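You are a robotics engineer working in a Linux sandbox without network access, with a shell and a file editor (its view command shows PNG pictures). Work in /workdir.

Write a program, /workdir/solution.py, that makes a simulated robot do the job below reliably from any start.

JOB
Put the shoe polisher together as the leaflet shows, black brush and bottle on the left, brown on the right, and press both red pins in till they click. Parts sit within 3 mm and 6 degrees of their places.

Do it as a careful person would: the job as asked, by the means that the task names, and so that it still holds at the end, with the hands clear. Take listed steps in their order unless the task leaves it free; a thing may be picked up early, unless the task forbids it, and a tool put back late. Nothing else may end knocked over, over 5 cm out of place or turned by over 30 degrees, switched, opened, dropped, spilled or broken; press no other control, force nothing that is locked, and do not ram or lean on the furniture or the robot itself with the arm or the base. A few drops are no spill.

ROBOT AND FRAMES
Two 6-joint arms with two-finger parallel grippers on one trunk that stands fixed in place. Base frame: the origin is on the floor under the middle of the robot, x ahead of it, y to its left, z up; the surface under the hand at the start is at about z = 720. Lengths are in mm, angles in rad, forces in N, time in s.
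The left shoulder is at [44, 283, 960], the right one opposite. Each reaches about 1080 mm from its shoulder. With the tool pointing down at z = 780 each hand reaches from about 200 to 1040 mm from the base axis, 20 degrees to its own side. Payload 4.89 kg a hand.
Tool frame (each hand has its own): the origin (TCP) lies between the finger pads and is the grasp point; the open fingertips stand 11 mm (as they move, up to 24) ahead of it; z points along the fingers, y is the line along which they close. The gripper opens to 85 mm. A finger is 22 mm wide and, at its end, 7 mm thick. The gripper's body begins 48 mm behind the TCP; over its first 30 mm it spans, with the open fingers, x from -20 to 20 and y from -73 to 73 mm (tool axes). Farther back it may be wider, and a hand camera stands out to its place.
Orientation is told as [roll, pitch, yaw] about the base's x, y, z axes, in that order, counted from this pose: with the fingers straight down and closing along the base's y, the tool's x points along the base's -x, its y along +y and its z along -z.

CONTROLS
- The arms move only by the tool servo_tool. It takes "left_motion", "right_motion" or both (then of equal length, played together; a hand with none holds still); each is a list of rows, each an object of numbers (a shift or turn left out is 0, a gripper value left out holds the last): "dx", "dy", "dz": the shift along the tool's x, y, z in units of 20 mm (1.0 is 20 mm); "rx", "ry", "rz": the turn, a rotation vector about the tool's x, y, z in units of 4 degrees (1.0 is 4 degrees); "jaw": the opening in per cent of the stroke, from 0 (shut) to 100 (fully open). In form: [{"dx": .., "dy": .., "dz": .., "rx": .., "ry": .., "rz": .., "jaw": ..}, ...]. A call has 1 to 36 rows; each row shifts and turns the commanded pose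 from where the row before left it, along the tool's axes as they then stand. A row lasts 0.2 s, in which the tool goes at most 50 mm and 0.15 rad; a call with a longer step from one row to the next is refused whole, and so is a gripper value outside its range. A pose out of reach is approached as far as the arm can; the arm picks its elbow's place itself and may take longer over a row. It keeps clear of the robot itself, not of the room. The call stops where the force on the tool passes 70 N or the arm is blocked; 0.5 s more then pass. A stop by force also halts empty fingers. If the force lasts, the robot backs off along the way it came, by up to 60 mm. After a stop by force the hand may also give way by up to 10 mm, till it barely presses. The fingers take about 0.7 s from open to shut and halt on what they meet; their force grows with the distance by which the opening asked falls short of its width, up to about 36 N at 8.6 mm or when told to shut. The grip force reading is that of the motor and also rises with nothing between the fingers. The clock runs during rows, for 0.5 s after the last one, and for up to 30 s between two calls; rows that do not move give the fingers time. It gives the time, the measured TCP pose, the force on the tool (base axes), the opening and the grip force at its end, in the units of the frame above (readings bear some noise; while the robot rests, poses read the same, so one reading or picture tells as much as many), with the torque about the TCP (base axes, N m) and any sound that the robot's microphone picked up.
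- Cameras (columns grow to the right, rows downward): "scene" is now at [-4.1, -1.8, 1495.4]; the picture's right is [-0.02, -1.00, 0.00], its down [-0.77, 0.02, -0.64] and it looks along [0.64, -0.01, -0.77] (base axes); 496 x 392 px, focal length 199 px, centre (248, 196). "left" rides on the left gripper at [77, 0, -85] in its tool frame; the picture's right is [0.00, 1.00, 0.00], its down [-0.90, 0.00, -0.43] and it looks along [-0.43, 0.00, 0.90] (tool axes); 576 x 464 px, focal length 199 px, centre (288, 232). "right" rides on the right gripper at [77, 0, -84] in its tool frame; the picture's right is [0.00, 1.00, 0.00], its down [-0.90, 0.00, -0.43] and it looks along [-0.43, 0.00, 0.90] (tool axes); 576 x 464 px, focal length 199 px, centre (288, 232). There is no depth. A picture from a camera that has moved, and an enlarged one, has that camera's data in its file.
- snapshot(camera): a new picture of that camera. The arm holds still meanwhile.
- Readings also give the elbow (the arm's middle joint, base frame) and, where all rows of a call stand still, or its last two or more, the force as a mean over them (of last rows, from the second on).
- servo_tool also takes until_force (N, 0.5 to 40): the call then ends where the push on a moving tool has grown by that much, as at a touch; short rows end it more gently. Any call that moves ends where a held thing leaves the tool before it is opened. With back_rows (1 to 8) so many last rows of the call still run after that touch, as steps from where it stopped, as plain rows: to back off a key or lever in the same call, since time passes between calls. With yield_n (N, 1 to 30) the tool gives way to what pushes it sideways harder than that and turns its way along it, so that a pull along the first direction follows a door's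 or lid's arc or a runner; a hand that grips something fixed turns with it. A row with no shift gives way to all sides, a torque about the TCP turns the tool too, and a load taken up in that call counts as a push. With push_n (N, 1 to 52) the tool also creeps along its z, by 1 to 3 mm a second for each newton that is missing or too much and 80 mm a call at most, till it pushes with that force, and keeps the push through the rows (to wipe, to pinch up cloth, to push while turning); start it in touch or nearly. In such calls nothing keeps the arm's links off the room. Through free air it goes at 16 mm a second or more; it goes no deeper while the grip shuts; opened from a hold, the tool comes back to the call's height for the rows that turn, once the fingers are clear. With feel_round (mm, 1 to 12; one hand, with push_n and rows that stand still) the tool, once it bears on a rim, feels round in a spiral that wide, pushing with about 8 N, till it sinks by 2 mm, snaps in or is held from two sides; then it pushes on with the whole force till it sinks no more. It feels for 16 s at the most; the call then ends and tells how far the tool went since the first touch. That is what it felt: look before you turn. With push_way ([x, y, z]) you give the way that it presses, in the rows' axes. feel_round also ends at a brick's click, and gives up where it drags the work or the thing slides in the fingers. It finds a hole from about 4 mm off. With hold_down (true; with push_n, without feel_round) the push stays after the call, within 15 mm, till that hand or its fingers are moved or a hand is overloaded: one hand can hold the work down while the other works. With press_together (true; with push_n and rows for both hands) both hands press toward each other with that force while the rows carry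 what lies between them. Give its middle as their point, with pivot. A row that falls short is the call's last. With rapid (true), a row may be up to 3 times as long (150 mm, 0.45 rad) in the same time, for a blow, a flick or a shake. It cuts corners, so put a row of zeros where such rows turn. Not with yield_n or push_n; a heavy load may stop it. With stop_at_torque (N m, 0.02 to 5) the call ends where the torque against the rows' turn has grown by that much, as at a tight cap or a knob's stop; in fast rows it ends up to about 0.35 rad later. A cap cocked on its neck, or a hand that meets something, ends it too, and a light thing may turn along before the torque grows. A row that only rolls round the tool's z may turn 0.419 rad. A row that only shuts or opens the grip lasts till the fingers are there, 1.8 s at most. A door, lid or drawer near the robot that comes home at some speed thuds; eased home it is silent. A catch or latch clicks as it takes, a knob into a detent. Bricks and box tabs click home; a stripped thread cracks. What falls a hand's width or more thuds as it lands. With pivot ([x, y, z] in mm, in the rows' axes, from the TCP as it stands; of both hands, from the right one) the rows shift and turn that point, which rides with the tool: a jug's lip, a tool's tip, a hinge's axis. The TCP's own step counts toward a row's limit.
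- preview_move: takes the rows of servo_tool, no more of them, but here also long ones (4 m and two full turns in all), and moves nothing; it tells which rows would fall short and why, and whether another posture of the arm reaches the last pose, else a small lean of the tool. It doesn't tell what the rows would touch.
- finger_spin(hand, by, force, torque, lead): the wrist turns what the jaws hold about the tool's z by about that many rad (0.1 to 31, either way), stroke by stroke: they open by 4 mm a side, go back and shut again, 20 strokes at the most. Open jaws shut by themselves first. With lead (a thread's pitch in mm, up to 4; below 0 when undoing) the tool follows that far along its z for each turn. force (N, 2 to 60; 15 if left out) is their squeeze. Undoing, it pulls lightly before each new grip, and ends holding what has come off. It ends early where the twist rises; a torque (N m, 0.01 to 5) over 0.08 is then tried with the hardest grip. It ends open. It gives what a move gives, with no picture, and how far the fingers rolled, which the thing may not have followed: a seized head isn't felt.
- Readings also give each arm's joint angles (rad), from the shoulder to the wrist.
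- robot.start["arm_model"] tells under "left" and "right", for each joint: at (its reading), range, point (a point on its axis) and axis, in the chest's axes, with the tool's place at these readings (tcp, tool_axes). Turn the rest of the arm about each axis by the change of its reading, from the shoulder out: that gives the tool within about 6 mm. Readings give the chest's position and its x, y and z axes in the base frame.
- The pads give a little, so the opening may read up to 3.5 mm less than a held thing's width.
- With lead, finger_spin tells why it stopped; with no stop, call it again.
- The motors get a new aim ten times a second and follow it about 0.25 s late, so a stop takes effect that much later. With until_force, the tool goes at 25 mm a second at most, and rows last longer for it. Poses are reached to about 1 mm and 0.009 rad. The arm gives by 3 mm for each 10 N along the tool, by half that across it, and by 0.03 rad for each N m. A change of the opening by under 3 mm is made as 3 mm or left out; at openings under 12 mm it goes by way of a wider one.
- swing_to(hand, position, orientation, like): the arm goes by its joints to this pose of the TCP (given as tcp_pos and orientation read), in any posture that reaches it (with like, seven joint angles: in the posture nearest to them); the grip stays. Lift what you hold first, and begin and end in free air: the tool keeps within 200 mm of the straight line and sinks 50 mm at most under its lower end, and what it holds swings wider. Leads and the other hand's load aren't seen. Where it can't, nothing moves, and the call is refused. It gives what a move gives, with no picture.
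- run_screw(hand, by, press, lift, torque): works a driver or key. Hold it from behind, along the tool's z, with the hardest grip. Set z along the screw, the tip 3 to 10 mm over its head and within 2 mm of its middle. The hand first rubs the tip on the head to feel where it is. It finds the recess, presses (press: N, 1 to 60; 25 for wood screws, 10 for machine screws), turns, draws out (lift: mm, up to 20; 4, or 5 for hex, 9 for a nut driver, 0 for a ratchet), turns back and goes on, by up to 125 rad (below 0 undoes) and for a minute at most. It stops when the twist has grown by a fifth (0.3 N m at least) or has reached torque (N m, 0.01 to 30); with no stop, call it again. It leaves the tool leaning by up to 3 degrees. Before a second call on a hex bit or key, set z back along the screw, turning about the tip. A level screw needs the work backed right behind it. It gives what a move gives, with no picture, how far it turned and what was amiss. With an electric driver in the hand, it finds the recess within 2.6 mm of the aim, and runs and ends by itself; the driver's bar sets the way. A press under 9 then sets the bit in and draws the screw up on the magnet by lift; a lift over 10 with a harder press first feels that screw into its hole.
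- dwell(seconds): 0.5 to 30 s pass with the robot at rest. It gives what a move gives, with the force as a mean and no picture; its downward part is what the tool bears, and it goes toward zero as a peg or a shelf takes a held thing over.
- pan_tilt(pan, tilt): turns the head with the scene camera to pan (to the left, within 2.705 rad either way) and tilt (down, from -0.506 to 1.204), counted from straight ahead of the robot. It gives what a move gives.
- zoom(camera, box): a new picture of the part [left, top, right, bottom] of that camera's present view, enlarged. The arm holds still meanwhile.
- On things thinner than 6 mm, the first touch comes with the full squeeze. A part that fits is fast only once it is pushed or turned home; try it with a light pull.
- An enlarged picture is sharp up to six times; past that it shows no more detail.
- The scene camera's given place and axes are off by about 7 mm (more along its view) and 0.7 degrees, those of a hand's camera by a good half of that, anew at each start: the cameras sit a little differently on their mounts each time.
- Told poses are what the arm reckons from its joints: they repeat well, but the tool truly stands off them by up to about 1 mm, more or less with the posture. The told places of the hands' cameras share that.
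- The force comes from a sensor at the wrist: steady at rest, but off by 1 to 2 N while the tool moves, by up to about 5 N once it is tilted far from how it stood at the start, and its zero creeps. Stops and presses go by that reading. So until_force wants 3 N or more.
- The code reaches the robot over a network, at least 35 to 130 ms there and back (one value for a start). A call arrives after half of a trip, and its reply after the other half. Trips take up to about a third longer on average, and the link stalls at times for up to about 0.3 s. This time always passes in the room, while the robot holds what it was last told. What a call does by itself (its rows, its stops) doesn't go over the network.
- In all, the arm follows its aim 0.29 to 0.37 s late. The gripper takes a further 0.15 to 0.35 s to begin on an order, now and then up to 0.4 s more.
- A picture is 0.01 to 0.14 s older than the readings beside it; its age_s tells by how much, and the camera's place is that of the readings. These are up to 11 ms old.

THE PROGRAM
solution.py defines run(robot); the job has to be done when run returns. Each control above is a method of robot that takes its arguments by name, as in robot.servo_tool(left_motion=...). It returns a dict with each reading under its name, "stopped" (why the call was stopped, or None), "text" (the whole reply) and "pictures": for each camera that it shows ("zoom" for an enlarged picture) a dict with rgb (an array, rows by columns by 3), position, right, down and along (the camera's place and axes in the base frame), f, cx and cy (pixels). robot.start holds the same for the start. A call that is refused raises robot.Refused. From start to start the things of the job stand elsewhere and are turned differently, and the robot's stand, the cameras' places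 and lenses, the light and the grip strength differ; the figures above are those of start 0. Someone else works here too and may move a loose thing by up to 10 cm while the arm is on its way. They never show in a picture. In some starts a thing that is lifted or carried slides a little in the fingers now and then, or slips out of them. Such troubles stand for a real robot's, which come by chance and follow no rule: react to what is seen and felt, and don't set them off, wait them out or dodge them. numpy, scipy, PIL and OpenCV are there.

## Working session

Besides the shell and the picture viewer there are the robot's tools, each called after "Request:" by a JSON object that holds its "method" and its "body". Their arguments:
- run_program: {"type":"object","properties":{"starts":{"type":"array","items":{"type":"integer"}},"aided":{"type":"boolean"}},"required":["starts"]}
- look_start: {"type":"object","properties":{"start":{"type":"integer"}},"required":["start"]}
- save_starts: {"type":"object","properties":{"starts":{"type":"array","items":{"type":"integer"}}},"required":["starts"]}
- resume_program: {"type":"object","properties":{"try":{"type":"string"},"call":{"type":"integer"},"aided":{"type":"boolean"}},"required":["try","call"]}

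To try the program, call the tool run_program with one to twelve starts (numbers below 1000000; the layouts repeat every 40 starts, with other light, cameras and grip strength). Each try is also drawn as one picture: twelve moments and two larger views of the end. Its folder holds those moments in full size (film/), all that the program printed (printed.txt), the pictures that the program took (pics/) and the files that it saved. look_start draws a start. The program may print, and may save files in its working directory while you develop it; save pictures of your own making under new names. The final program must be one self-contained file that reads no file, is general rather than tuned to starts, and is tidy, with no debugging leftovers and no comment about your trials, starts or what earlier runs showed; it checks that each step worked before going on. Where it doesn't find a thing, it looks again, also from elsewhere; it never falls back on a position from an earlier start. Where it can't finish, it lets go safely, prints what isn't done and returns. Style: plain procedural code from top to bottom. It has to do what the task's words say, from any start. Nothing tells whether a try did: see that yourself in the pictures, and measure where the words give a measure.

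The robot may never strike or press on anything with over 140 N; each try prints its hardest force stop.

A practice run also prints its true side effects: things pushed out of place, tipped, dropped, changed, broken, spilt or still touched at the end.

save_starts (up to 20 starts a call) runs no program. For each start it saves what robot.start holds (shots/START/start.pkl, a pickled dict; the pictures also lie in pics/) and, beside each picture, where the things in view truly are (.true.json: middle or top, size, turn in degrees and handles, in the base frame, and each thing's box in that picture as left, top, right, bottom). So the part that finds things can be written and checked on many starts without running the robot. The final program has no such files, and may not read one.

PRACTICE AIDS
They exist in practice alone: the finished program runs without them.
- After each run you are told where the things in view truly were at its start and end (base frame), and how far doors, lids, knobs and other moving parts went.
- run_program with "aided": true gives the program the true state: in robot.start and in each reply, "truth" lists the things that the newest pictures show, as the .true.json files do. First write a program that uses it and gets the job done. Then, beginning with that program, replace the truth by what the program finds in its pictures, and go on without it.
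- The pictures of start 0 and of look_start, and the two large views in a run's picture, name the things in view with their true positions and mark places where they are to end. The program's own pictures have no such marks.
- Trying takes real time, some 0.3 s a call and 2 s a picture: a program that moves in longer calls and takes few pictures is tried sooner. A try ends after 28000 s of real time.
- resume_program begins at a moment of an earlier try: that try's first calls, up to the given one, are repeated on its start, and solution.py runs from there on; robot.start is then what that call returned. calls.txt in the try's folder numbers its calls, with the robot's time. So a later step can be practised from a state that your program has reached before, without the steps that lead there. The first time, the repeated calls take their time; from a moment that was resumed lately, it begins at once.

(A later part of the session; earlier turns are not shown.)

```bash
cd /workdir && cat src/50_plan.py src/35_search.py
```

```text
# ---------------------------------------------------------------- planning

MOST_LEAN = 62
STAND_OFF = 55.0
CRUISE = 100.0


def pinch(point, closing, pointing, width, across, deep, cost):
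    """A grip whose point of contact lies `across` from the pads' middle and `deep` behind the fingertips."""
    axes = np.c_[np.cross(closing, pointing), closing, pointing]
    pose = frame(point - axes @ vec(across, 0, fingertip(width) - deep), axes)
    return {'pose': pose, 'entry': pose, 'point': point, 'width': width, 'cost': cost}


def askew(grip, axis, degrees):
    """A grip that is entered a little aslant; the part squares itself as the fingers shut."""
    about = frame(grip['point'], grip['pose'][:3, :3])
    return dict(grip, entry=about @ frame(axes=turn(axis, degrees)) @ inv(about) @ grip['pose'],
                cost=grip['cost'] + 1 + 0.1 * abs(degrees))


def pinches(point, closing, pointing, width, leans, offsets, depths, cost=0.0):
    """Grips that lean about the closing direction; central and deep ones cost least."""
    return [pinch(point, sign * closing, turn(closing, lean) @ pointing, width, across, deep,
                  cost + 0.04 * abs(across) + 0.08 * (max(depths) - deep))
            for sign in (1, -1) for lean in leans for across in offsets for deep in depths]


@lru_cache(maxsize=None)
def grips(name):
    form, centre = SHAPES[name], np.zeros(3)
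    if form['kind'] == 'ring' and form['radius'] > 30:
        found = pinches(centre, Z, X, form['thickness'], (0,), (0,), (-16, -21, -26))
    elif form['kind'] == 'ring':
        width = 1.94 * form['radius']
        found = pinches(centre, Y, X, width, (0, 7, -7, 14, -14, 25, -25), (0, 5, -5, 8, -8, 9.5, -9.5, 11, -11), (3, 5, 8))
        found += pinches(centre, Y, X, width, (45, -45), (0, 7, -7, 9, -9), (2, 4, 6), 0.5)
        found += pinches(centre, Y, X, width, (90, -90), (0,), (2.5, 6), 0.5)
    elif form['kind'] == 'pin':
        found = pinches(centre, Y, -Z, 14, (35, 45, 55), (5, -5, 7, -7, 8.5, -8.5), (2.5, 3.3, 4, 5))
        found += pinches(centre, Y, -Z, 14, (0, 90, 135), (0, 7, -7), (3, 5), 0.3)
        found += pinches(-10 * Z, Z, X, 36, (0,), (0, 4, -4, 7, -7), (3, 4.5), 1.0)
    elif form['kind'] == 'bottle':
        found = pinches(6 * Z, Y, -Z, 33.5, (0, 20, 35, 50), (0,), (3, 10))
        found += pinches(29 * Z, Y, -Z, 20, (0, 25, 45), (0,), (6,), 1.0)
    else:
        handle, tongue = form['blocks'][-1]['pose'][:3, 3], form['blocks'][-2]['pose'][:3, 3]
        found = pinches(handle, Y, -Z, 36, range(-30, 91, 10), (0, 4, -4, 7, -7, 9, -9), (2, 3.5, 5.5))
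        found += pinches(handle, X, -Z, 14, (0, 45, -45), (0,), (-2, 5.5), 0.6)
        found += pinches(tongue, Y, -X, 60, range(-20, 71, 10), (0, 4, -4, 8, -8), (0, 2, 4), 1.0)
        coarse = pinches(handle, Y, -Z, 36, range(-30, 91, 15), (0, 6, -6), (4,))
        coarse += pinches(tongue, Y, -X, 60, range(-20, 71, 15), (0, 6, -6), (3,), 1.0)
        found += [askew(grip, axis, sign * degrees) for grip in coarse for sign in (1, -1)
                  for axis, degrees in ((X, 8), (X, 16), (Z, 14))]
    body = solids(form['blocks'])
    return [grip for grip in found if clearance(body, hand_cloud(grip['width'] + 6), grip['pose'], 2) > 0.8]


@lru_cache(maxsize=None)
def hand_cloud(opening):
    """Points on the hand's surface in the tool frame, closer together on the fingers."""
    points = []
    for piece in gripper_shape(opening):
        spacing = 4 if piece['half'][1] < 4 else 9 if piece['pose'][2, 3] > -70 else 16
        points += [solids([piece])['corners'][0], apply(piece['pose'], block_skin(piece, spacing)[:, :3]),
                   apply(piece['pose'], block_edges(piece, spacing)[:, 0])]
    return cloud(np.unique(np.vstack(points).round(2), axis=0))


def room(hand, poses, opening, group, within=8.0):
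    """The least distance of hand and arm from a group of solids; -99 where a pose is out of reach."""
    least = within
    for pose in poses:
        arm = posture(hand, pose)
        if not arm:
            return -99.0
        least = min(clearance(group, hand_cloud(opening), pose, least), distance(group, arm['joints']).min() - 58)
        if least < -1:
            break
    return least


def load_room(form, poses, group, within=8.0):
    return min(clearance(group, form['cloud'], pose, within) for pose in poses)


def backed(pose, length):
    return shifted(pose, -length * pose[:3, 2])


def lean_of(pose):
    return degrees_between(pose[:3, 2], -Z)


def twins(form, pose):
    """The poses in which a shape looks the same."""
    if form['kind'] == 'guard':
        return [pose]
    flips = (0, 180) if form['kind'] == 'ring' else (0,)
    level = pose[:3, :3] @ turn(Z, np.degrees(np.arctan2(-pose[2, 1], -pose[2, 0]))) if abs(pose[2, 2]) < 0.9 else pose[:3, :3]
    return np.array([frame(pose[:3, 3], level @ turn(X, flip) @ turn(Z, spin)) for flip in flips for spin in range(0, 360, 15)])


def stances(places, hold, like=None):
    """(cost, the part's pose, the tool's pose) for each way to hold a part so, the most upright first."""
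    tools = np.asarray(places) @ hold
    leans = np.degrees(np.arccos(np.clip(-tools[:, 2, 2], -1, 1)))
    costs = (leans / 50) ** 2 + 2 * tools[:, 2, 1] ** 2 + 0.05 * (tools[:, 0, 0] - tools[:, 1, 0] * np.sign(tools[:, 1, 3]))
    if like is not None:
        costs += 0.5 * np.linalg.norm(tools[:, :3, :3] - like[:3, :3], axis=(1, 2))
    return [(costs[k], places[k], tools[k]) for k in np.argsort(costs) if leans[k] < MOST_LEAN]


def tightness(space):
    return np.inf if space < -1 else 4 * max(0.7 - space, 0) + 0.3 * max(2.5 - space, 0) + 0.04 * (8 - space)


def cheapest(options, judge):
    """The best of options that come sorted by a lower bound of their cost."""
    best = {'cost': np.inf}
    for bound, *option in options:
        if bound + 0.25 >= best['cost']:
            break
        result = judge(*option)
        if result and bound + result['cost'] < best['cost']:
            best = dict(result, cost=bound + result['cost'])
    return best if best['cost'] < np.inf else None


def plan_pick(hand, thing, grip, options, around):
    """Where to take a thing with this grip, and how wide to open for it."""
    everything = join([around, solids(thing['form']['blocks'], thing['pose'])])

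    def judge(place, pose):
        closed = room(hand, [pose], grip['width'], around)
        if closed < -1 or not posture(hand, shifted(pose, 30 * Z)):
            return None
        way_in = [backed(pose, length) for length in (0, 7, 16, 30, STAND_OFF)]
        space, opening = max((room(hand, way_in, grip['width'] + extra, everything) + 0.02 * extra, grip['width'] + extra)
                             for extra in ((16, 8) if grip['entry'] is grip['pose'] else (24, 16)))
        failures = sum(was == hand and np.linalg.norm(tried[:3, 3] - pose[:3, 3]) < 12 and
                       np.linalg.norm(tried[:3, :3] - pose[:3, :3]) < 0.4 for was, tried in thing['tried'])
        return {'cost': tightness(min(closed, space - 0.3)) + 1.5 * failures, 'from': place, 'pick': pose, 'opening': opening}

    return cheapest(options, judge)


def plan_put(hand, form, goal, grip, options, around):
    """How to bring a part home with this grip and get the fingers away again."""
    everything = join([around, solids(form['blocks'], goal['pose'])])

    def judge(place, pose):
        way_in = [shifted(pose, -goal['way'] * length) for length in np.linspace(0, goal['travel'], 5)]
        closed = room(hand, way_in, grip['width'], around)
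        if closed < -1 or not posture(hand, shifted(way_in[-1], 25 * Z)):
            return None
        way_out = [backed(pose, length) for length in (0, 7, 16, 30, STAND_OFF)]
        space, opening = max((room(hand, way_out, grip['width'] + extra, everything) + 0.02 * extra, grip['width'] + extra)
                             for extra in (12, 7, 4.5))
        return {'cost': tightness(min(closed, space + 1)), 'to': place, 'put': pose, 'release': opening}

    return cheapest(options, judge)


def lift_way(thing, *left_out):
    """A direction in which a thing comes free of the others, or None."""
    group = join(known(thing, *left_out))
    for way in [Z] + [unit(Z + slant * turn(Z, angle) @ X) for slant in (0.6, 2) for angle in range(0, 360, 45)]:
        if load_room(thing['form'], [shifted(thing['pose'], way * length) for length in (8, 16, 30, 45)], group) > 0.5:
            return way
        if thing['form']['kind'] == 'ring' and cradle(thing['form'], thing['pose']):
            return None
    return None


def blocked(thing, goal, left_out=()):
    """The loose things that lie in the way of a part as it goes home."""
    way_in = [shifted(goal['pose'], -goal['way'] * length) for length in np.linspace(0, goal['travel'], 5)]
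    return [other for other in state['things'] if is_loose(other) and not any(other is out for out in (thing, *left_out))
            and load_room(thing['form'], way_in, solids(other['form']['blocks'], other['pose'])) < 3]


def plan(thing, goal, left_out=(), hands=HANDS, like=None):
    """The best hand and grip for taking a thing to its goal, or None.

    Without a goal only the pick is planned. A pick near the pose `like` is preferred.
    """
    form, lift = thing['form'], lift_way(thing, *left_out)
    if lift is None or goal and blocked(thing, goal, left_out):
        return None
    around, sources = obstacles(thing, *left_out), twins(form, thing['pose'])
    end = goal['pose'] if goal else thing['pose']
    targets, options = twins(form, end), []
    for grip in grips(thing['name']):
        picks = stances(sources, grip['entry'], like)
        puts = picks and (stances(targets, grip['pose']) if goal else [(0.0,)])
        for hand in hands if puts else ():
            across = max(-SIDE[hand] * (thing['pose'][1, 3] + end[1, 3]), 0) / 300
            options.append((grip['cost'] + across + picks[0][0] + puts[0][0], hand, grip, picks, puts))

    def judge(hand, grip, picks, puts):
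        pick = plan_pick(hand, thing, grip, picks, around)
        put = pick and (plan_put(hand, form, goal, grip, puts, around) if goal else {'cost': 0.0})
        return put and {**pick, **put, 'hand': hand, 'grip': grip, 'lift': lift, 'goal': goal,
                        'cost': pick['cost'] - picks[0][0] + put['cost'] - puts[0][0]}

    return cheapest(sorted(options, key=lambda option: option[0]), judge)


def is_loose(thing):
    return not thing['fitted'] and thing['form']['kind'] not in ('fixture', 'polisher')


def route(hand, end, opening, load=None):
    """Way points to a pose that keep the hand and its load off everything, after how much room they lack."""
    start, group = state['aim'][hand], join([obstacles(*[load[0]] if load else []), arm_solids(other_hand(hand))])
    home = apply(inv(state['base'][hand]), SHOULDER * (1, SIDE[hand], 1))

    def space(pose):
        least = room(hand, [pose], opening, group, 22)
        return min(least, load_room(load[0]['form'], [pose @ load[1]], group, 22)) if load else least

    def lowest(pose):
        points = hand_cloud(opening)['bunches'].reshape(-1, 3)
        return apply(pose, np.vstack([points, apply(load[1], load[0]['form']['hull'])]) if load else points)[:, 2].min()

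    ends = [(pose[:3, 3], max(space(pose), 0)) for pose in (start, end)]
    far = np.linalg.norm(start[:2, 3] - end[:2, 3]) > 130
    rises = [max(CRUISE - lowest(pose), 0) * far for pose in (start, end)]
    ways = [(height, pull) for pull in (0, 70, 140) for height in (0, 40, 80, 130, 190)]
    best = (-np.inf, [end])
    for height, pull in ways if max(rises) else [(None, 0)] + ways:
        points = [end]
        if height is not None:
            level = min(start[2, 3] + rises[0], end[2, 3] + rises[1]) + height
            points = [shifted(pose, max(level - pose[2, 3], rise) * Z + pull * unit((home - pose[:3, 3]) * (1, 1, 0)))
                      for pose, rise in zip((start, end), rises)] + points
        worst = 0.0
        for first, second in zip([start] + points, points):
            for pose in between(hand, first, second, 16):
                wanted = min([20.0] + [near - 1 + 0.1 * max(np.linalg.norm(pose[:3, 3] - spot) - 40, 0) +
                                       0.4 * np.linalg.norm(pose[:2, 3] - spot[:2]) for spot, near in ends])
                worst = min(worst, space(pose) - wanted)
                if worst <= best[0]:
                    break
        if worst > best[0]:
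            best = (worst, points)
        if worst > -0.5:
            break
    return best


def travel(hand, end, opening=None, load=None):
    """Goes to a pose by a free way; tells whether it got there."""
    widest = round(max(gap(hand), opening or 0))
    stopped = move(hand, *route(hand, end, widest, load)[1], opening=opening, rest=2)
    miss = inv(end) @ tool(hand)
    return not stopped and np.linalg.norm(miss[:3, 3]) < 4 and np.linalg.norm(log(miss[:3, :3])) < 0.04


# ---------------------------------------------------------------- searching

def over(piece, points):
    return (abs(points[..., :2] - piece['pose'][:2, 3]) < piece['half'][:2]).all(-1)


def ground(points):
    """The height of what lies under points: the polisher's plate, the mat or the table."""
    return np.where(over(PLATE, points), 12.0, np.where(over(MAT, points), 0.0, -9.0))


def sharpness(view, point):
    """Pixels for each mm at a point, or 0 where the view doesn't hold it."""
    camera = viewpoint(view)
    seen = apply(inv(camera), point)
    covered = view['screens'] and hidden(join(view['screens']), point[None], camera[:3, 3])[0]
    return view['f'] / seen[2] if seen[2] > 25 and in_picture(view, project(view, seen)) and not covered else 0.0


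def open_pixels(view, others):
    """Where in a view no known thing is; what is flat doesn't count."""
    mask = np.ones(view['edges'].shape[1:], np.uint8)
    into = inv(viewpoint(view))
    for group in others + view['screens']:
        for corners in group['corners'][group['corners'][..., 2].max(1) > 15]:
            seen = apply(into, corners)
            if (seen[:, 2] > 8).sum() > 2:
                pixels = np.clip(project(view, seen[seen[:, 2] > 8]), -8000, 8000)
                cv2.fillConvexPoly(mask, cv2.convexHull(np.rint(pixels).astype(np.int32)), 0)
    return mask.astype(np.float32)


def evidence(form, view, others, spot):
    """A view's colours and edges round a spot, without the known things, at two scales that suit the shape."""
    into = inv(viewpoint(view))
    seen = apply(into, spot)
    size = form['size'] * view['f'] / max(seen[2], 60)
    low, high = (np.clip(project(view, seen) + sign * 3 * size, 0, view['limit'] - 8).astype(int) for sign in (-1, 1))
    window = np.s_[low[1]:high[1] + 8, low[0]:high[0] + 8]
    mask, shrink = open_pixels(view, others)[window], min(1.0, 45 / size)
    colours, edges = (np.array([cv2.resize(layer[window] * mask, None, fx=shrink, fy=shrink, interpolation=cv2.INTER_AREA)
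                                for layer in layers]) for layers in (view['colours'], view['edges']))
    scales = []
    for sigma in (max(0.09 * size * shrink, 1.3), max(0.03 * size * shrink, 0.8)):
        lines = blurred(edges, sigma)
        lines = np.clip((lines - 0.6 * lines.mean(0)) * (1 + sigma), 0, 1)
        scales.append([np.pad(maps, ((0, 0), (1, 1), (1, 1))) for maps in (blurred(colours, sigma), lines)])
    return {'into': into, 'f': view['f'] * shrink, 'centre': (view['centre'] - low + 0.5) * shrink + 0.5, 'scales': scales}


def rate(form, poses, clues, scale):
    """How well a shape at each of many poses explains the colours and edges."""
    skin, edges = form['few skin'], form['few edges']
    total = np.zeros(len(poses))
    for clue in clues:
        colours, lines = clue['scales'][scale]
        placed = (clue['into'] @ poses).astype(np.float32)
        axes, origins = placed[:, :3, :3].transpose(0, 2, 1), placed[:, None, :3, 3]
        eyes = -(origins @ placed[:, :3, :3])
        facing = np.maximum((unit(eyes[:, 0]) @ skin[:, 3:6].T), 0) * skin[:, 6]
        shades = lookup(colours, skin[:, 7].astype(int), project(clue, skin[:, :3] @ axes + origins))
        total += (facing * shades).sum(1) / (0.5 * facing.sum(1) + skin[:, 6].sum() / 8)
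        which, edge = np.nonzero(showing(edges, eyes[:, 0]))
        seen, tangents = ((edges[:, k] @ axes)[which, edge] for k in (0, 1))
        seen += origins[which, 0]
        hits = lookup(lines, edge_bins(edge_normals(seen, tangents)), project(clue, seen))
        total += 2 * np.bincount(which, hits, len(poses)) / np.maximum(np.bincount(which, None, len(poses)), 1)
    return total / len(clues)


def jostle(poses, mm, degrees, rng):
    """Copies of poses, each shifted and turned at random; mm and degrees are the spreads along x, y, z."""
    moved = poses.copy()
    moved[:, :3, 3] += rng.normal(0, 1, (len(poses), 3)) * mm
    moved[:, :3, :3] = exp(np.radians(rng.normal(0, 1, (len(poses), 3)) * degrees)) @ poses[:, :3, :3]
    return moved


def best_poses(form, spot, clues, rng):
    """The poses near a spot that explain the views best: many tries, of which the better ones are refined."""
    size, count, leans = form['size'], 900, form['kind'] == 'guard'
    floor = 0.0 if form['kind'] == 'polisher' else ground(spot)
    tries = []
    for rest in form['rests']:
        poses = np.tile(shifted(rest, vec(*spot[:2], floor)), (count, 1, 1))
        poses[:, :3, :3] = exp(np.radians(form['sway']) * rng.uniform(-1, 1, (count, 1)) * Z) @ rest[:3, :3]
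        poses = jostle(poses, vec(0.25, 0.25, 0) * size, 0, rng)
        if leans:
            poses[::2] = jostle(poses[::2], 0, vec(18, 18, 0), rng)
            poses[::2, 2, 3] = floor - (poses[::2, 2, :3] @ form['hull'].T).min(1)
        tries.append(poses[np.argsort(-rate(form, poses, clues, 0))[:40 // len(form['rests'])]])
    poses = np.vstack(tries)
    for stage, spread in enumerate((1, 1, 0.7, 0.7, 0.5, 0.5, 0.35, 0.25, 0.2, 0.12, 0.08)):
        free = leans or stage > 5 and form['kind'] in ('ring', 'pin')
        brood = jostle(np.repeat(poses, 24, 0), spread * size * vec(0.12, 0.12, 0.08 * free),
                       spread * vec(7 * free, 7 * free, min(12, form['sway'] / 6)), rng).reshape(-1, 24, 4, 4)
        brood[:, 0] = poses
        scores = rate(form, brood.reshape(-1, 4, 4), clues, int(stage > 5)).reshape(-1, 24)
        order = np.argsort(-scores.max(1))[:max(int(0.75 * len(poses)), 4)]
        poses = brood[order, scores[order].argmax(1)]
    return poses[:2]


def colour_marks(form, pose, views, others):
    """The share of a shape's visible skin that has its colour, and of the space just round it that hasn't."""
    skin = form['few skin']
    points, normals = apply(pose, skin[:, :3]), skin[:, 3:6] @ pose[:3, :3].T
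    screens = others + cradle(form, pose) + [solids([TABLE])]
    inside, outside, witnesses = np.full(2, 1e-6), np.full(2, 1e-6), 0
    for view in views:
        camera = viewpoint(view)
        weights = np.maximum((unit(camera[:3, 3] - points) * normals).sum(1), 0) * skin[:, 6]
        seen = apply(inv(camera), points)
        pixels = project(view, seen)
        free = in_picture(view, pixels) & (seen[:, 2] > 25) & (weights > 0)
        free[free] = ~hidden(join(screens + view['screens']), points[free], camera[:3, 3])
        shades = (lookup(view['colours'], skin[free, 7].astype(int), pixels[free]) + 1) / 2
        inside += weights[free] @ shades, weights[free].sum()
        if weights[free].sum() > 0.25 * weights.sum():
            witnesses += 1
            contour = cv2.convexHull(project(view, apply(inv(camera) @ pose, form['hull'])).astype(np.float32))[:, 0]
            contour = np.linspace(contour, np.roll(contour, 1, 0), 4, endpoint=False)
            lengths = np.linalg.norm(contour[1] - contour[0], axis=1) / np.ptp(contour[0], axis=0).max()
            spokes = contour - pixels.mean(0)
            halo = contour + 0.15 * spokes + 2 * unit(spokes)
            weights = lengths * in_picture(view, halo) * lookup(open_pixels(view, others)[None], 0, halo)
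            outside += (weights * (1 - lookup(view['colours'], form['blocks'][0]['colour'], halo)) / 2).sum(), weights.sum()
    return (inside[0] / inside[1], outside[0] / outside[1]) if witnesses >= min(2, len(views)) else (0.0, 0.0)


def settle(form, pose, views, others, doubt, span=0.0, basis=np.eye(4)):
    """Fits a shape from a rough pose; returns the pose and a mark from 0 to 1 for how well it fits."""
    reach = np.clip(form['size'] / 12, 2, 4)
    pose, support, _ = fit(form, pose, views, doubt, others + cradle(form, pose), span,
                           (reach, reach, 0.7 * reach, 1.2, 0.9), basis)
    inside, outside = colour_marks(form, pose, views, others)
    return pose, float(np.sqrt(support * inside * outside))


def best_fit(fits):
    return max(fits, key=lambda pair: pair[1])


def colour_votes(form, views, others, spots):
    """For a grid of spots, how much more the views show the shape's colour there than round about."""
    votes = np.zeros(spots.shape[:2])
    maps = []
    for view in views:
        mask = open_pixels(view, others)
        sigma = 0.2 * form['size'] * view['f'] / max(np.linalg.norm(viewpoint(view)[:3, 3] - spots, axis=2).min(), 150)
        maps.append(blurred([mask * (view['colours'][form['blocks'][0]['colour']] + 1) / 2, mask], np.clip(sigma, 1, 14)))
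    for rest in form['rests'][:2]:
        points = spots + (ground(spots) + rest[2, 3])[..., None] * Z
        sums = np.zeros((2, *votes.shape))
        for view, pair in zip(views, maps):
            seen = apply(inv(viewpoint(view)), points)
            pixels = project(view, seen)
            sums += [lookup(pair, k, pixels) * in_picture(view, pixels) * (seen[..., 2] > 25) for k in (0, 1)]
        votes = np.maximum(votes, sums[0] / (sums[1] + 0.7))
    return votes - 0.8 * cv2.GaussianBlur(votes, (0, 0), 6)


def seek(form, views, others, low, high, count=1):
    """Looks for things of one shape between two corners on the table; returns (pose, mark), the best first."""
    rng = np.random.default_rng(len(views))
    step = max(form['size'] / 4, 4.0)
    spots = np.stack(np.meshgrid(np.arange(low[0], high[0], step), np.arange(low[1], high[1], step), 0.0), -1)[:, :, 0]
    untried = np.ones(spots.shape[:2], bool)
    found, known = [], list(others)
    votes = colour_votes(form, views, known, spots)
    for _ in range(2 * count + 3):
        peak = np.unravel_index((votes * untried).argmax(), votes.shape)
        if votes[peak] * untried[peak] < 0.07 or sum(mark > SURE for _, mark in found) >= count:
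            break
        untried &= np.linalg.norm(spots - spots[peak], axis=2) > form['size']
        spot = spots[peak] + form['rests'][0][:3, 3]
        near = sorted((view for view in views if sharpness(view, spot)), key=lambda view: -sharpness(view, spot))[:4]
        if not near:
            continue
        clues, pose, mark = [evidence(form, view, known, spot) for view in near], None, -1.0
        for again in range(4):
            tries = best_poses(form, pose[:3, 3] if again % 2 else spot, clues, rng)
            pose, mark = best_fit([(pose, mark)] + [settle(form, start, near, known, (4, 4, 4, 6, 6, 6)) for start in tries])
            if not (0.2 < mark < 0.9 if form['kind'] == 'guard' else 0.35 < mark < 0.6 and not again):
                break
        points = apply(pose, form['few skin'][:, :3])
        clash = known and (distance(join(known), points) < 0.5).mean() > 0.25
        lowest = points[:, 2].min()
        if mark > form['least'] and not clash and -14 < lowest < 30:
            found.append((pose, mark))
            known.append(solids(form['blocks'], pose))
            votes = colour_votes(form, views, known, spots)
    return sorted(found, key=lambda pair: -pair[1])[:count]
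```

```bash
cd /workdir && cat src/15_shapes.py src/30_fit.py
```

```text
# ---------------------------------------------------------------- shapes

# Ranges of log(red / green), log(blue / green) and log(brightness) in a picture that is balanced on the mat.
COLOURS = {
    'green': ((-3, -0.2), (-1, -0.03), (-4, 2)),
    'red': ((0.75, 4), (-0.6, 0.3), (-2, 2)),
    'yellow': ((-0.05, 0.45), (-4, -0.55), (-1.2, 2)),
    'black': ((-0.3, 0.2), (-0.3, 0.2), (-5, -0.75)),
    'grey': ((-0.12, 0.12), (-0.15, 0.09), (-2.5, 0.1)),
    'brown': ((0.32, 0.8), (-0.9, -0.15), (-3, 0.1)),
    'white': ((-0.11, 0.12), (-0.27, 0.03), (-0.5, 2)),
    'wood': ((0.1, 0.33), (-0.6, -0.18), (-0.8, 2)),
    'blue': ((-2, -0.2), (0.27, 2), (-3, 2)),
    'metal': ((-0.12, 0.13), (-0.22, 0.08), (-0.5, 2)),
}
MAT_COLOUR = vec(95, 115, 135)
# Marks for how well a shape fits the pictures.
FAIR, SURE = 0.5, 0.68
SLAB_ANGLES = np.radians(np.arange(0, 180, 15))
SLABS = np.vstack([np.c_[np.cos(SLAB_ANGLES), np.sin(SLAB_ANGLES), 0 * SLAB_ANGLES], Z])
SPOKES = np.array([turn(Z, angle) @ X + sign * Z for angle in range(15, 360, 30) for sign in (1, -1)])
ALONG_Y = turn(X, -90)


def block(centre, half, colour='black', radius=0.0, axes=np.eye(3)):
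    """A box rounded about its z. One without height is only a line drawn on a face."""
    return {'pose': frame(centre, axes), 'half': vec(*half), 'radius': radius, 'colour': list(COLOURS).index(colour)}


def rod(low, high, radius, colour='black', base=np.eye(4)):
    return block(apply(base, Z * (low + high) / 2), (radius, radius, abs(high - low) / 2), colour, radius, base[:3, :3])


def outline(piece, spacing):
    """Points round a block's waist with their outward normals and the length that each stands for."""
    radius, core = piece['radius'], piece['half'][:2] - piece['radius']
    rows = []
    for quarter in range(4):
        normal = turn(Z, 90 * quarter)[:2, 0]
        ahead = vec(-normal[1], normal[0])
        length = 2 * abs(core @ ahead)
        count = int(np.ceil(length / spacing - 0.3)) + (length > 1)
        rows += [[*(normal * (abs(core @ normal) + radius) + ahead * length * ((k + 0.5) / count - 0.5)),
                  *normal, length / count] for k in range(count)]
        count = int(np.ceil(1.57 * radius / spacing)) + 2 * (radius > 0)
        for k in range(count):
            spoke = turn(Z, 90 * (quarter + (k + 0.5) / count))[:2, 0]
            rows.append([*(core * (normal + ahead) + radius * spoke), *spoke, 1.57 * radius / count])
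    rows = np.array(rows)
    return np.c_[rows[:, :2], 0 * rows[:, 0]], np.c_[rows[:, 2:4], 0 * rows[:, 0]], rows[:, 4]


def levels(half, spacing):
    count = int(np.ceil(2 * half / spacing))
    return (np.arange(count) + 0.5) * 2 * half / max(count, 1) - half


def block_edges(piece, spacing):
    """Rows of point, tangent and the normals of the two faces that meet there."""
    (points, normals, _), height = outline(piece, spacing), piece['half'][2]
    up = np.tile(Z, (len(points), 1))
    tangents = np.cross(up, normals)
    if height == 0:
        return np.stack([points, tangents, up, up], 1)
    rows = [np.stack([points + sign * height * up, tangents, normals, sign * up], 1) for sign in (1, -1)]
    radius, core = piece['radius'], piece['half'] - piece['radius']
    sweep = 10 if radius else 90
    for angle in np.arange(sweep / 2, 360, sweep):
        spoke, before, after = (turn(Z, angle + part * sweep)[:, 0] for part in (0, -0.5, 0.5))
        rows += [[[core * np.sign(spoke) + radius * spoke + Z * z, Z, before, after]] for z in levels(height, spacing)]
    return np.vstack(rows)


def block_skin(piece, spacing):
    """Surface points, their normals and the area that each stands for."""
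    (points, normals, lengths), half = outline(piece, spacing), piece['half']
    heights = levels(half[2], spacing)
    rows = [np.c_[points + Z * z, normals, lengths * 2 * half[2] / len(heights)] for z in heights]
    face = np.array([[x, y, 0] for x in levels(half[0], spacing) for y in levels(half[1], spacing)])
    area = 4 * half[0] * half[1] / len(face)
    face = face[np.linalg.norm(np.maximum(abs(face[:, :2]) - half[:2] + piece['radius'], 0), axis=1) <= piece['radius']]
    rows += [np.c_[face + sign * half[2] * Z, np.tile([0, 0, sign, area], (len(face), 1))] for sign in (1, -1)]
    return np.vstack(rows)


def solids(blocks, pose=np.eye(4)):
    """Each block as the space between 13 pairs of planes."""
    blocks = [piece for piece in blocks if piece['half'][2] > 0]
    places = np.array([pose @ piece['pose'] for piece in blocks])
    half = np.array([piece['half'] for piece in blocks])
    radius = np.array([[piece['radius']] for piece in blocks])
    axes = places[:, :3, :3].transpose(0, 2, 1)
    corners = (half - radius * (1, 1, 0))[:, None] * np.sign(SPOKES) + radius[:, None] * SPOKES * (1, 1, 0)
    return {'centre': places[:, :3, 3], 'normals': SLABS @ axes, 'support': (half - radius) @ abs(SLABS).T + radius,
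            'corners': corners @ axes + places[:, None, :3, 3], 'size': np.linalg.norm(half, axis=1)}


def join(groups):
    return {key: np.concatenate([group[key] for group in groups]) for key in groups[0]}


def slab_distance(across):
    side, end = across[..., :-1].max(-1), across[..., -1]
    return np.where((side > 0) & (end > 0), np.hypot(side, end), np.maximum(side, end))


def distances(group, points):
    """How far each point is from each solid; below zero inside."""
    offsets = np.einsum('nkj,nj->nk', group['normals'], group['centre'])
    across = (points @ group['normals'].reshape(-1, 3).T).reshape(len(points), *offsets.shape) - offsets
    return slab_distance(abs(across) - group['support'])


def distance(group, points):
    return distances(group, points).min(1)


def cloud(points):
    """Points in small bunches, for a quick test against solids."""
    bunches = [points]
    while len(bunches[0]) > 40:
        bunches = [half for bunch in bunches
                   for half in np.array_split(bunch[np.argsort(bunch[:, np.ptp(bunch, axis=0).argmax()])], 2)]
    bunches = np.array([np.resize(bunch, bunches[0].shape) for bunch in bunches])
    middles = (bunches.max(1) + bunches.min(1)) / 2
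    return {'bunches': bunches, 'middles': middles, 'radii': np.linalg.norm(bunches - middles[:, None], axis=2).max(1)}


def clearance(group, points, pose, within):
    """The least distance of a cloud at a pose from the solids, but no more than `within`."""
    middles = apply(pose, points['middles'])
    near = (cdist(middles, group['centre']) - points['radii'][:, None]).min(0) < group['size'] + within
    group = {key: values[near] for key, values in group.items()}
    bunch, solid = np.nonzero(distances(group, middles) - points['radii'][:, None] < within)
    offsets = apply(pose, points['bunches'][bunch]) - group['centre'][solid, None]
    across = abs(offsets @ group['normals'][solid].transpose(0, 2, 1)) - group['support'][solid, None]
    return float(slab_distance(across).min(initial=within))


def hidden(group, points, eye):
    """Which points lie behind a solid as seen from the eye."""
    rays, centres = points - eye, group['centre'] - eye
    closest = np.clip(rays @ centres.T / (rays ** 2).sum(1)[:, None], 0, 1)[..., None] * rays[:, None]
    ray, solid = np.nonzero(np.linalg.norm(closest - centres, axis=2) < group['size'])
    normals = group['normals'][solid]
    pace = np.einsum('nkj,nj->nk', normals, rays[ray])
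    pace = np.where(abs(pace) < 1e-6, 1e-6, pace)
    middle, half = np.einsum('nkj,nj->nk', normals, centres[solid]) / pace, (group['support'][solid] - 0.4) / abs(pace)
    enter, leave = (middle - half).max(1), (middle + half).min(1)
    return np.bincount(ray, (leave > enter) & (enter < 1) & (enter > 0), len(points)) > 0


def shape(blocks, spacing, rests=(np.eye(3),), bevel=0.0, **facts):
    """What looking and planning need to know of a thing made of blocks; rests are the ways it can lie."""
    edges, skin = [], []
    for piece in blocks:
        others = [other for other in blocks if other is not piece and other['half'][2] > 0]
        axes, flat = piece['pose'][:3, :3], piece['half'][2] == 0
        rows = block_edges(piece, spacing) @ axes.T
        rows[:, 0] += piece['pose'][:3, 3]
        edges.append(rows[distance(solids(others), rows[:, 0]) > 1.1] if others and not flat else rows)
        if not flat:
            rows = block_skin(piece, spacing)
            rows = np.c_[apply(piece['pose'], rows[:, :3]), rows[:, 3:6] @ axes.T, rows[:, 6],
                         np.full(len(rows), piece['colour'])]
            skin.append(rows[distance(solids(others), rows[:, :3]) > 0.1] if others else rows)
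    edges, skin = np.vstack(edges), np.vstack(skin)
    hull = np.vstack([edges[:, 0], skin[:, :3]])
    edges[:, 0] -= bevel * (edges[:, 2] + edges[:, 3]) * ((edges[:, 2] * edges[:, 3]).sum(1) < 0.5)[:, None]
    rng = np.random.default_rng(0)
    return {'sway': 180, 'least': FAIR, **facts, 'blocks': blocks, 'edges': edges, 'skin': skin,
            'hull': hull[ConvexHull(hull).vertices], 'cloud': cloud(hull),
            'few edges': rng.permutation(edges)[:250].astype(np.float32),
            'few skin': rng.permutation(skin)[:170].astype(np.float32),
            'rests': [frame(-Z * (hull @ axes[2]).min(), axes) for axes in rests],
            'size': np.linalg.norm(hull, axis=1).max()}


# The polisher's own frame is the frame of the whole job: origin on the mat under its middle, y along the shaft.
SHAFT_HEIGHT, COLLAR, SHAFT_END = 66.0, 74.0, 179.5
PIN_HOLE, WELL, SOCKET = vec(0, 166.5, 71.8), vec(0, 29, 96.1), vec(62, 116, 30)
GUARD_MIDDLE = vec(-24, 0, 61)
MAT = block((-10, 0, -4.5), (180, 450, 4.5))
PLATE = block((0, 0, 6), (80, 175, 6), 'grey', 18)
TABLE = block((0, 0, -59), (1500, 1500, 50))


def ring_shape(radius, thickness, colour, spacing, foot, marks=(6.3,)):
    faces = [frame(axes=turn(X, angle)) for angle in (0, 180)]
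    lines = [rod(thickness / 2, thickness / 2, mark, base=face) for face in faces for mark in marks]
    return shape([rod(-thickness / 2, thickness / 2, radius, colour)] + lines, spacing, (ALONG_Y, np.eye(3)), 0.25,
                 kind='ring', radius=radius, thickness=thickness, foot=foot)


def cradle(form, pose):
    """The wooden frame round the foot of a ring that stands on its rim, as a list of solids."""
    if form['kind'] != 'ring' or abs(pose[2, 2]) > 0.5 or pose[2, 3] > form['radius'] + 5:
        return []
    ahead = unit(np.cross(pose[:3, 2], Z))
    return [solids([block((*pose[:2, 3], form['foot'][2]), form['foot'], axes=np.c_[ahead, np.cross(Z, ahead), Z])])]


def bottle_shape(colour):
    return shape([rod(-37, -24, 17, colour), rod(-24, 4, 17, 'white'), rod(4, 16, 17, colour),
                  rod(16, 37.5, 10, colour)], 7, (np.eye(3), ALONG_Y), 0.25, kind='bottle')


def guard_shape():
    bends = np.array([[0, 0, 18], [0, 0, 86], [-7.5, 0, 99], [-22, 0, 106], [-52.3, 0, 106]]) - GUARD_MIDDLE
    plates = [block((a + b) / 2, (1.8, 43.8, np.linalg.norm(b - a) / 2), 'green', axes=swing(Z, unit(b - a)))
              for a, b in zip(bends, bends[1:])]
    return shape(plates + [block(vec(0, 0, 9) - GUARD_MIDDLE, (4, 30, 9), 'green'),
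                           block(vec(-38.3, 0, 114.6) - GUARD_MIDDLE, (7, 18, 7), 'green')], 10,
                 (turn(Y, -65), np.eye(3), turn(Y, 90), turn(X, 90), turn(X, -90)), kind='guard')


def polisher_shape():
    blocks = [block((0, 0, 54), (55, 60, 42), 'green', 15), PLATE]
    for side in (1, -1):
        shaft = frame(Z * SHAFT_HEIGHT, turn(X, -90 * side))
        blocks += [rod(60, 63, 20, 'metal', shaft), rod(63, COLLAR, 13, 'metal', shaft),
                   rod(COLLAR, SHAFT_END - 3, 6, 'metal', shaft), rod(SHAFT_END, SHAFT_END, 3.3, base=shaft),
                   block(SOCKET * (1, side, 0) + Z * 21, (10.8, 36.8, 9), 'metal'),
                   block(SOCKET * (1, side, 1), (4.5, 30.5, 0)), rod(0, 0, 2.4, base=frame(PIN_HOLE * (1, side, 1))),
                   rod(0, 0, 17.5, base=frame(WELL * (1, side, 1))), rod(0, 0, 23, base=frame(WELL * (1, side, 1)))]
    return shape(blocks, 11, kind='polisher', sway=40)


def gripper_shape(opening):
    """The hand in its tool frame, as blocks."""
    tip, inner = fingertip(opening), opening / 2
    blocks = [block((0, 0, -75), (20, 42, 27)), rod(-250, -102, 39), block((82, 0, -101), (18, 15, 17)),
              block((45, 0, -108), (20, 15, 8)), block((-42, 0, -103), (13, 20, 19))]
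    for side in (1, -1):
        blocks += [block((0, side * (inner + 3.5), tip - 18.75), (11, 3.5, 18.75)),
                   block((0, side * (inner + 10.2), tip - 22), (11, 3.3, 16)),
                   block((0, side * (inner + 17), tip - 48), (15, 14, 10)),
                   block((0, side * (inner / 2 + 36), tip / 2 - 74), (19.5, 15 + inner / 8, tip / 2 + 16))]
    return blocks


def fingertip(opening):
    """How far the fingertips stand ahead of the TCP."""
    return np.sqrt(57.15 ** 2 - (opening / 2 - 5.2) ** 2) - 32.3


SHAPES = {
    'polisher': polisher_shape(),
    'flange': ring_shape(19, 8, 'metal', 5, (23, 11, 5)),
    'black brush': ring_shape(44.5, 30, 'black', 8, (35, 22, 5), (6.3, 22)),
    'brown brush': ring_shape(44.5, 30, 'brown', 8, (35, 22, 5), (6.3, 22)),
    'spacer': ring_shape(13, 16, 'yellow', 5, (17, 15, 3)),
    'buff': ring_shape(43, 22, 'white', 8, (34, 18, 4)),
    'pin': shape([rod(-8, 8, 7, 'red'), rod(-27.5, -8, 1.75, 'metal')], 3, (ALONG_Y, turn(X, 180)), 0.25, kind='pin'),
    'black bottle': bottle_shape('black'),
    'brown bottle': bottle_shape('brown'),
    'guard': guard_shape(),
    'post': shape([rod(-11, 11, 7.5, 'wood'), rod(11, 11, 2.4)], 4, kind='fixture'),
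    'stand': shape([block((0, 0, 0), (10.5, 36.5, 8), 'wood'), block((0, 0, 8), (4.7, 30.7, 0))], 7, kind='fixture'),
    'bowl': shape([rod(0, 25, 64, 'blue'), rod(-25, 0, 52, 'blue')], 14, kind='fixture', least=0.3),
    'nail brush': shape([block((0, 0, 12), (18, 50, 8), 'red', 5), block((0, 0, -8), (15, 46, 12))], 10, kind='fixture'),
    'leaflet': shape([block((0, 0, 0), (152, 210, 1.5), 'white')], 24, (turn(Y, -60),), kind='fixture', sway=20),
}


# ---------------------------------------------------------------- pictures

EDGE_BINS = 8
SLOPE_UNIT = 4000


def likeness(rgb):
    """For each colour, how well every pixel fits it, from -1 to 1."""
    bluish = (rgb[..., 2] > 1.25 * rgb[..., 0] + 3) & (rgb[..., 2] > 1.08 * rgb[..., 1])
    mat = np.median(rgb[bluish], 0) if bluish.mean() > 0.04 else MAT_COLOUR
    red, green, blue = cv2.split(cv2.GaussianBlur(rgb, (0, 0), 0.8) * (MAT_COLOUR / mat).astype(np.float32) + 6)
    traits = np.log(red / green), np.log(blue / green), np.log((red + green + blue) / 360)
    return np.array([np.clip(np.min([np.minimum(trait - low, high - trait) / softness for trait, (low, high), softness
                                     in zip(traits, ranges, (0.04, 0.04, 0.2))], 0), -1, 1)
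                     for ranges in COLOURS.values()], np.float16)


def develop(camera, picture, scale=1.0):
    """Turns a picture into a view: its camera, its colours, its gradients and its edge strength by direction."""
    axes = np.array([picture['right'], picture['down'], picture['along']]).T
    rgb = cv2.resize(np.asarray(picture['rgb'], np.float32), None, fx=scale, fy=scale, interpolation=cv2.INTER_AREA)
    soft = cv2.GaussianBlur(np.sqrt(rgb + 4), (0, 0), 1.0)
    slope = [cv2.Sobel(soft, -1, *order, ksize=1, scale=0.5) for order in ((1, 0), (0, 1))]
    xx, xy, yy = ((slope[a] * slope[b]).sum(2) for a, b in ((0, 0), (0, 1), (1, 1)))
    across = [np.sqrt(np.maximum(c * c * xx + 2 * c * s * xy + s * s * yy, 0))
              for c, s in ((float(np.cos(a)), float(np.sin(a))) for a in np.arange(EDGE_BINS) * np.pi / EDGE_BINS)]
    edges = [np.clip((across[k] - 2 * across[k - EDGE_BINS // 2] - 0.1) / 0.4, 0, 1) for k in range(EDGE_BINS)]
    return {'camera': camera, 'told': frame(picture['position'], Rotation.from_matrix(axes).as_matrix()),
            'f': scale * picture['f'], 'centre': scale * vec(picture['cx'], picture['cy']) - 0.5,
            'limit': vec(*rgb.shape[1::-1]) - 1, 'slope': [(SLOPE_UNIT * layer).astype(np.int16) for layer in slope],
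            'edges': np.array(edges, np.float16), 'colours': likeness(rgb), 'screens': []}


def viewpoint(view):
    return inv(state['base'][view['camera']]) @ view['told'] @ state['mount'][view['camera']]


def project(view, points):
    """Pixels of points that are given in the camera's frame."""
    return view['centre'] + view['f'] * points[..., :2] / np.maximum(points[..., 2:], 1)


def in_picture(view, pixels, margin=3):
    return ((pixels > margin) & (pixels < view['limit'] - margin)).all(-1)


def lookup(maps, layer, pixels):
    columns, rows = (np.clip(np.rint(pixels[..., k]), 0, maps.shape[2 - k] - 1).astype(int) for k in (0, 1))
    return maps[layer, rows, columns].astype(np.float32)


def blurred(maps, sigma):
    return np.array([cv2.GaussianBlur(layer.astype(np.float32), (0, 0), sigma) for layer in maps])


def showing(edges, eyes):
    """Edges that show from an eye: outlines, and sharp creases between two faces that are seen."""
    first, second = (eyes @ edges[:, k].T > (edges[:, k] * edges[:, 0]).sum(1) for k in (2, 3))
    smooth = abs((edges[:, 2] * edges[:, 3]).sum(-1) - 0.9) < 0.095
    return (first != second) | (first & second & ~smooth)


def edge_normals(points, tangents):
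    """Directions across edges in the picture, from points and tangents in the camera's frame."""
    along = tangents[..., :2] * points[..., 2:] - points[..., :2] * tangents[..., 2:]
    return unit(along[..., ::-1] * (-1, 1))


def edge_bins(normals):
    return np.rint(np.arctan2(normals[..., 1], normals[..., 0]) * EDGE_BINS / np.pi).astype(int) % EDGE_BINS


def visible_edges(form, pose, view, others):
    """The edges of a shape at a pose that nothing hides in this view."""
    camera = viewpoint(view)
    eye = camera[:3, 3]
    edges = form['edges'][showing(form['edges'], apply(inv(pose), eye))]
    points = apply(pose, edges[:, 0])
    seen = apply(inv(camera), points)
    free = in_picture(view, project(view, seen)) & (seen[:, 2] > 25)
    screens = join([solids(form['blocks'], pose)] + others + view['screens'])
    free[free] = ~hidden(screens, points[free], eye)
    return edges[free]


# ---------------------------------------------------------------- fitting shapes to edges

def best_shift(view, pixels, normals, span):
    """The shift in the picture, up to span pixels, that lays an outline on the most edges."""
    step = max(1.0, span / 24)
    steps = np.arange(-span, span + 0.1, step)
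    shifts = np.stack(np.meshgrid(steps, steps), -1).reshape(-1, 2)
    hits = lookup(blurred(view['edges'], 1.2 * step), edge_bins(normals), pixels + shifts[:, None]).mean(1)
    return shifts[np.argmax(hits * (1 - 0.15 * ((shifts / span) ** 2).sum(1)))]


def nearest_edges(view, pixels, normals, reach):
    """For each point, how far along its normal the likeliest edge lies, and whether there is one."""
    spread = np.linspace(-1, 1, 25)
    probes = (pixels[:, None] + (reach[:, None] * spread)[..., None] * normals[:, None]).astype(np.float32)
    dx, dy = (cv2.remap(layer, probes[..., 0], probes[..., 1], cv2.INTER_CUBIC) / SLOPE_UNIT for layer in view['slope'])
    nx, ny = normals[:, 0, None, None], normals[:, 1, None, None]
    across, along = np.linalg.norm(dx * nx + dy * ny, axis=2), np.linalg.norm(dy * nx - dx * ny, axis=2)
    before, here, after = across[:, :-2], across[:, 1:-1], across[:, 2:]
    peaks = (here > before) & (here >= after) & (here > 0.13) & (here > 1.5 * along[:, 1:-1])
    pick = np.arange(len(pixels)), (peaks * np.minimum(here, 0.8) * np.exp(-1.2 * spread[1:-1] ** 2)).argmax(1)
    fraction = 0.5 * (before - after)[pick] / np.minimum((before - 2 * here + after)[pick], -1e-6)
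    return reach * (spread[1:-1][pick[1]] + np.clip(fraction, -1, 1) / 12), peaks[pick]


def nudge(values):
    return frame(values[:3], exp(np.radians(values[3:6])))


def fit(form, pose, views, doubt, others=(), span=0.0, reaches=(3, 2, 1.2, 0.8), basis=np.eye(4), mount_doubt=None):
    """Moves a shape till its edges lie on those in the views.

    doubt tells how far the pose may be off, in mm and degrees about the basis (a frame of the shape).
    With span, each view is first searched that many mm around. With mount_doubt the camera's seat is
    fitted as well. Returns the pose, the share of edge points that found their edge, and the seat's change.
    """
    doubt = np.maximum(np.r_[doubt, mount_doubt or ()], 1e-3)
    values, support = np.zeros(len(doubt)), 0.0
    cameras = [inv(viewpoint(view)) for view in views]

    def moved(x):
        return pose @ basis @ nudge(x) @ inv(basis), nudge(x[6:]) if mount_doubt else np.eye(4)

    def misses(x):
        placed, seat = moved(x)
        return np.concatenate([((project(view, apply(inv(seat) @ camera @ placed, points)) - targets) * weights).sum(1)
                               for view, camera, points, targets, weights in matches])

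    for stage, reach in enumerate(reaches):
        placed, seat = moved(values)
        matches, total = [], 0
        for view, camera in zip(views, cameras):
            edges = visible_edges(form, placed, view, list(others))
            if len(edges) < 6:
                continue
            into = inv(seat) @ camera @ placed
            seen = apply(into, edges[:, 0])
            pixels, normals = project(view, seen), edge_normals(seen, edges[:, 1] @ into[:3, :3].T)
            scale = view['f'] / seen[:, 2]
            if span and stage == 0:
                pixels = pixels + best_shift(view, pixels, normals, span * np.median(scale))
            offsets, found = nearest_edges(view, pixels, normals, np.maximum(reach * scale, 2.0))
            weights = normals / np.maximum(0.3 * reach * scale, 0.5)[:, None]
            matches.append((view, camera, edges[found, 0], (pixels + offsets[:, None] * normals)[found], weights[found]))
            total += len(edges)
        if total == 0:
            return pose, 0.0, np.eye(4)
        for _ in range(2):
            miss = misses(values)
            slopes = np.stack([(misses(values + 1e-3 * step) - miss) / 1e-3 for step in np.eye(len(values))], 1)
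            change = np.zeros(len(values))
            for repeat in range(8):
                trust = 0.25 / (1 + (miss + slopes @ change) ** 2) if repeat else np.full(len(miss), 0.1)
                change = -np.linalg.solve(slopes.T @ (slopes * trust[:, None]) + np.diag(doubt ** -2),
                                          slopes.T @ (trust * miss) + values / doubt ** 2)
            values = values + change
        support = np.sum(abs(misses(values)) < 2) / total
    placed, seat = moved(values)
    return placed, support, seat
```

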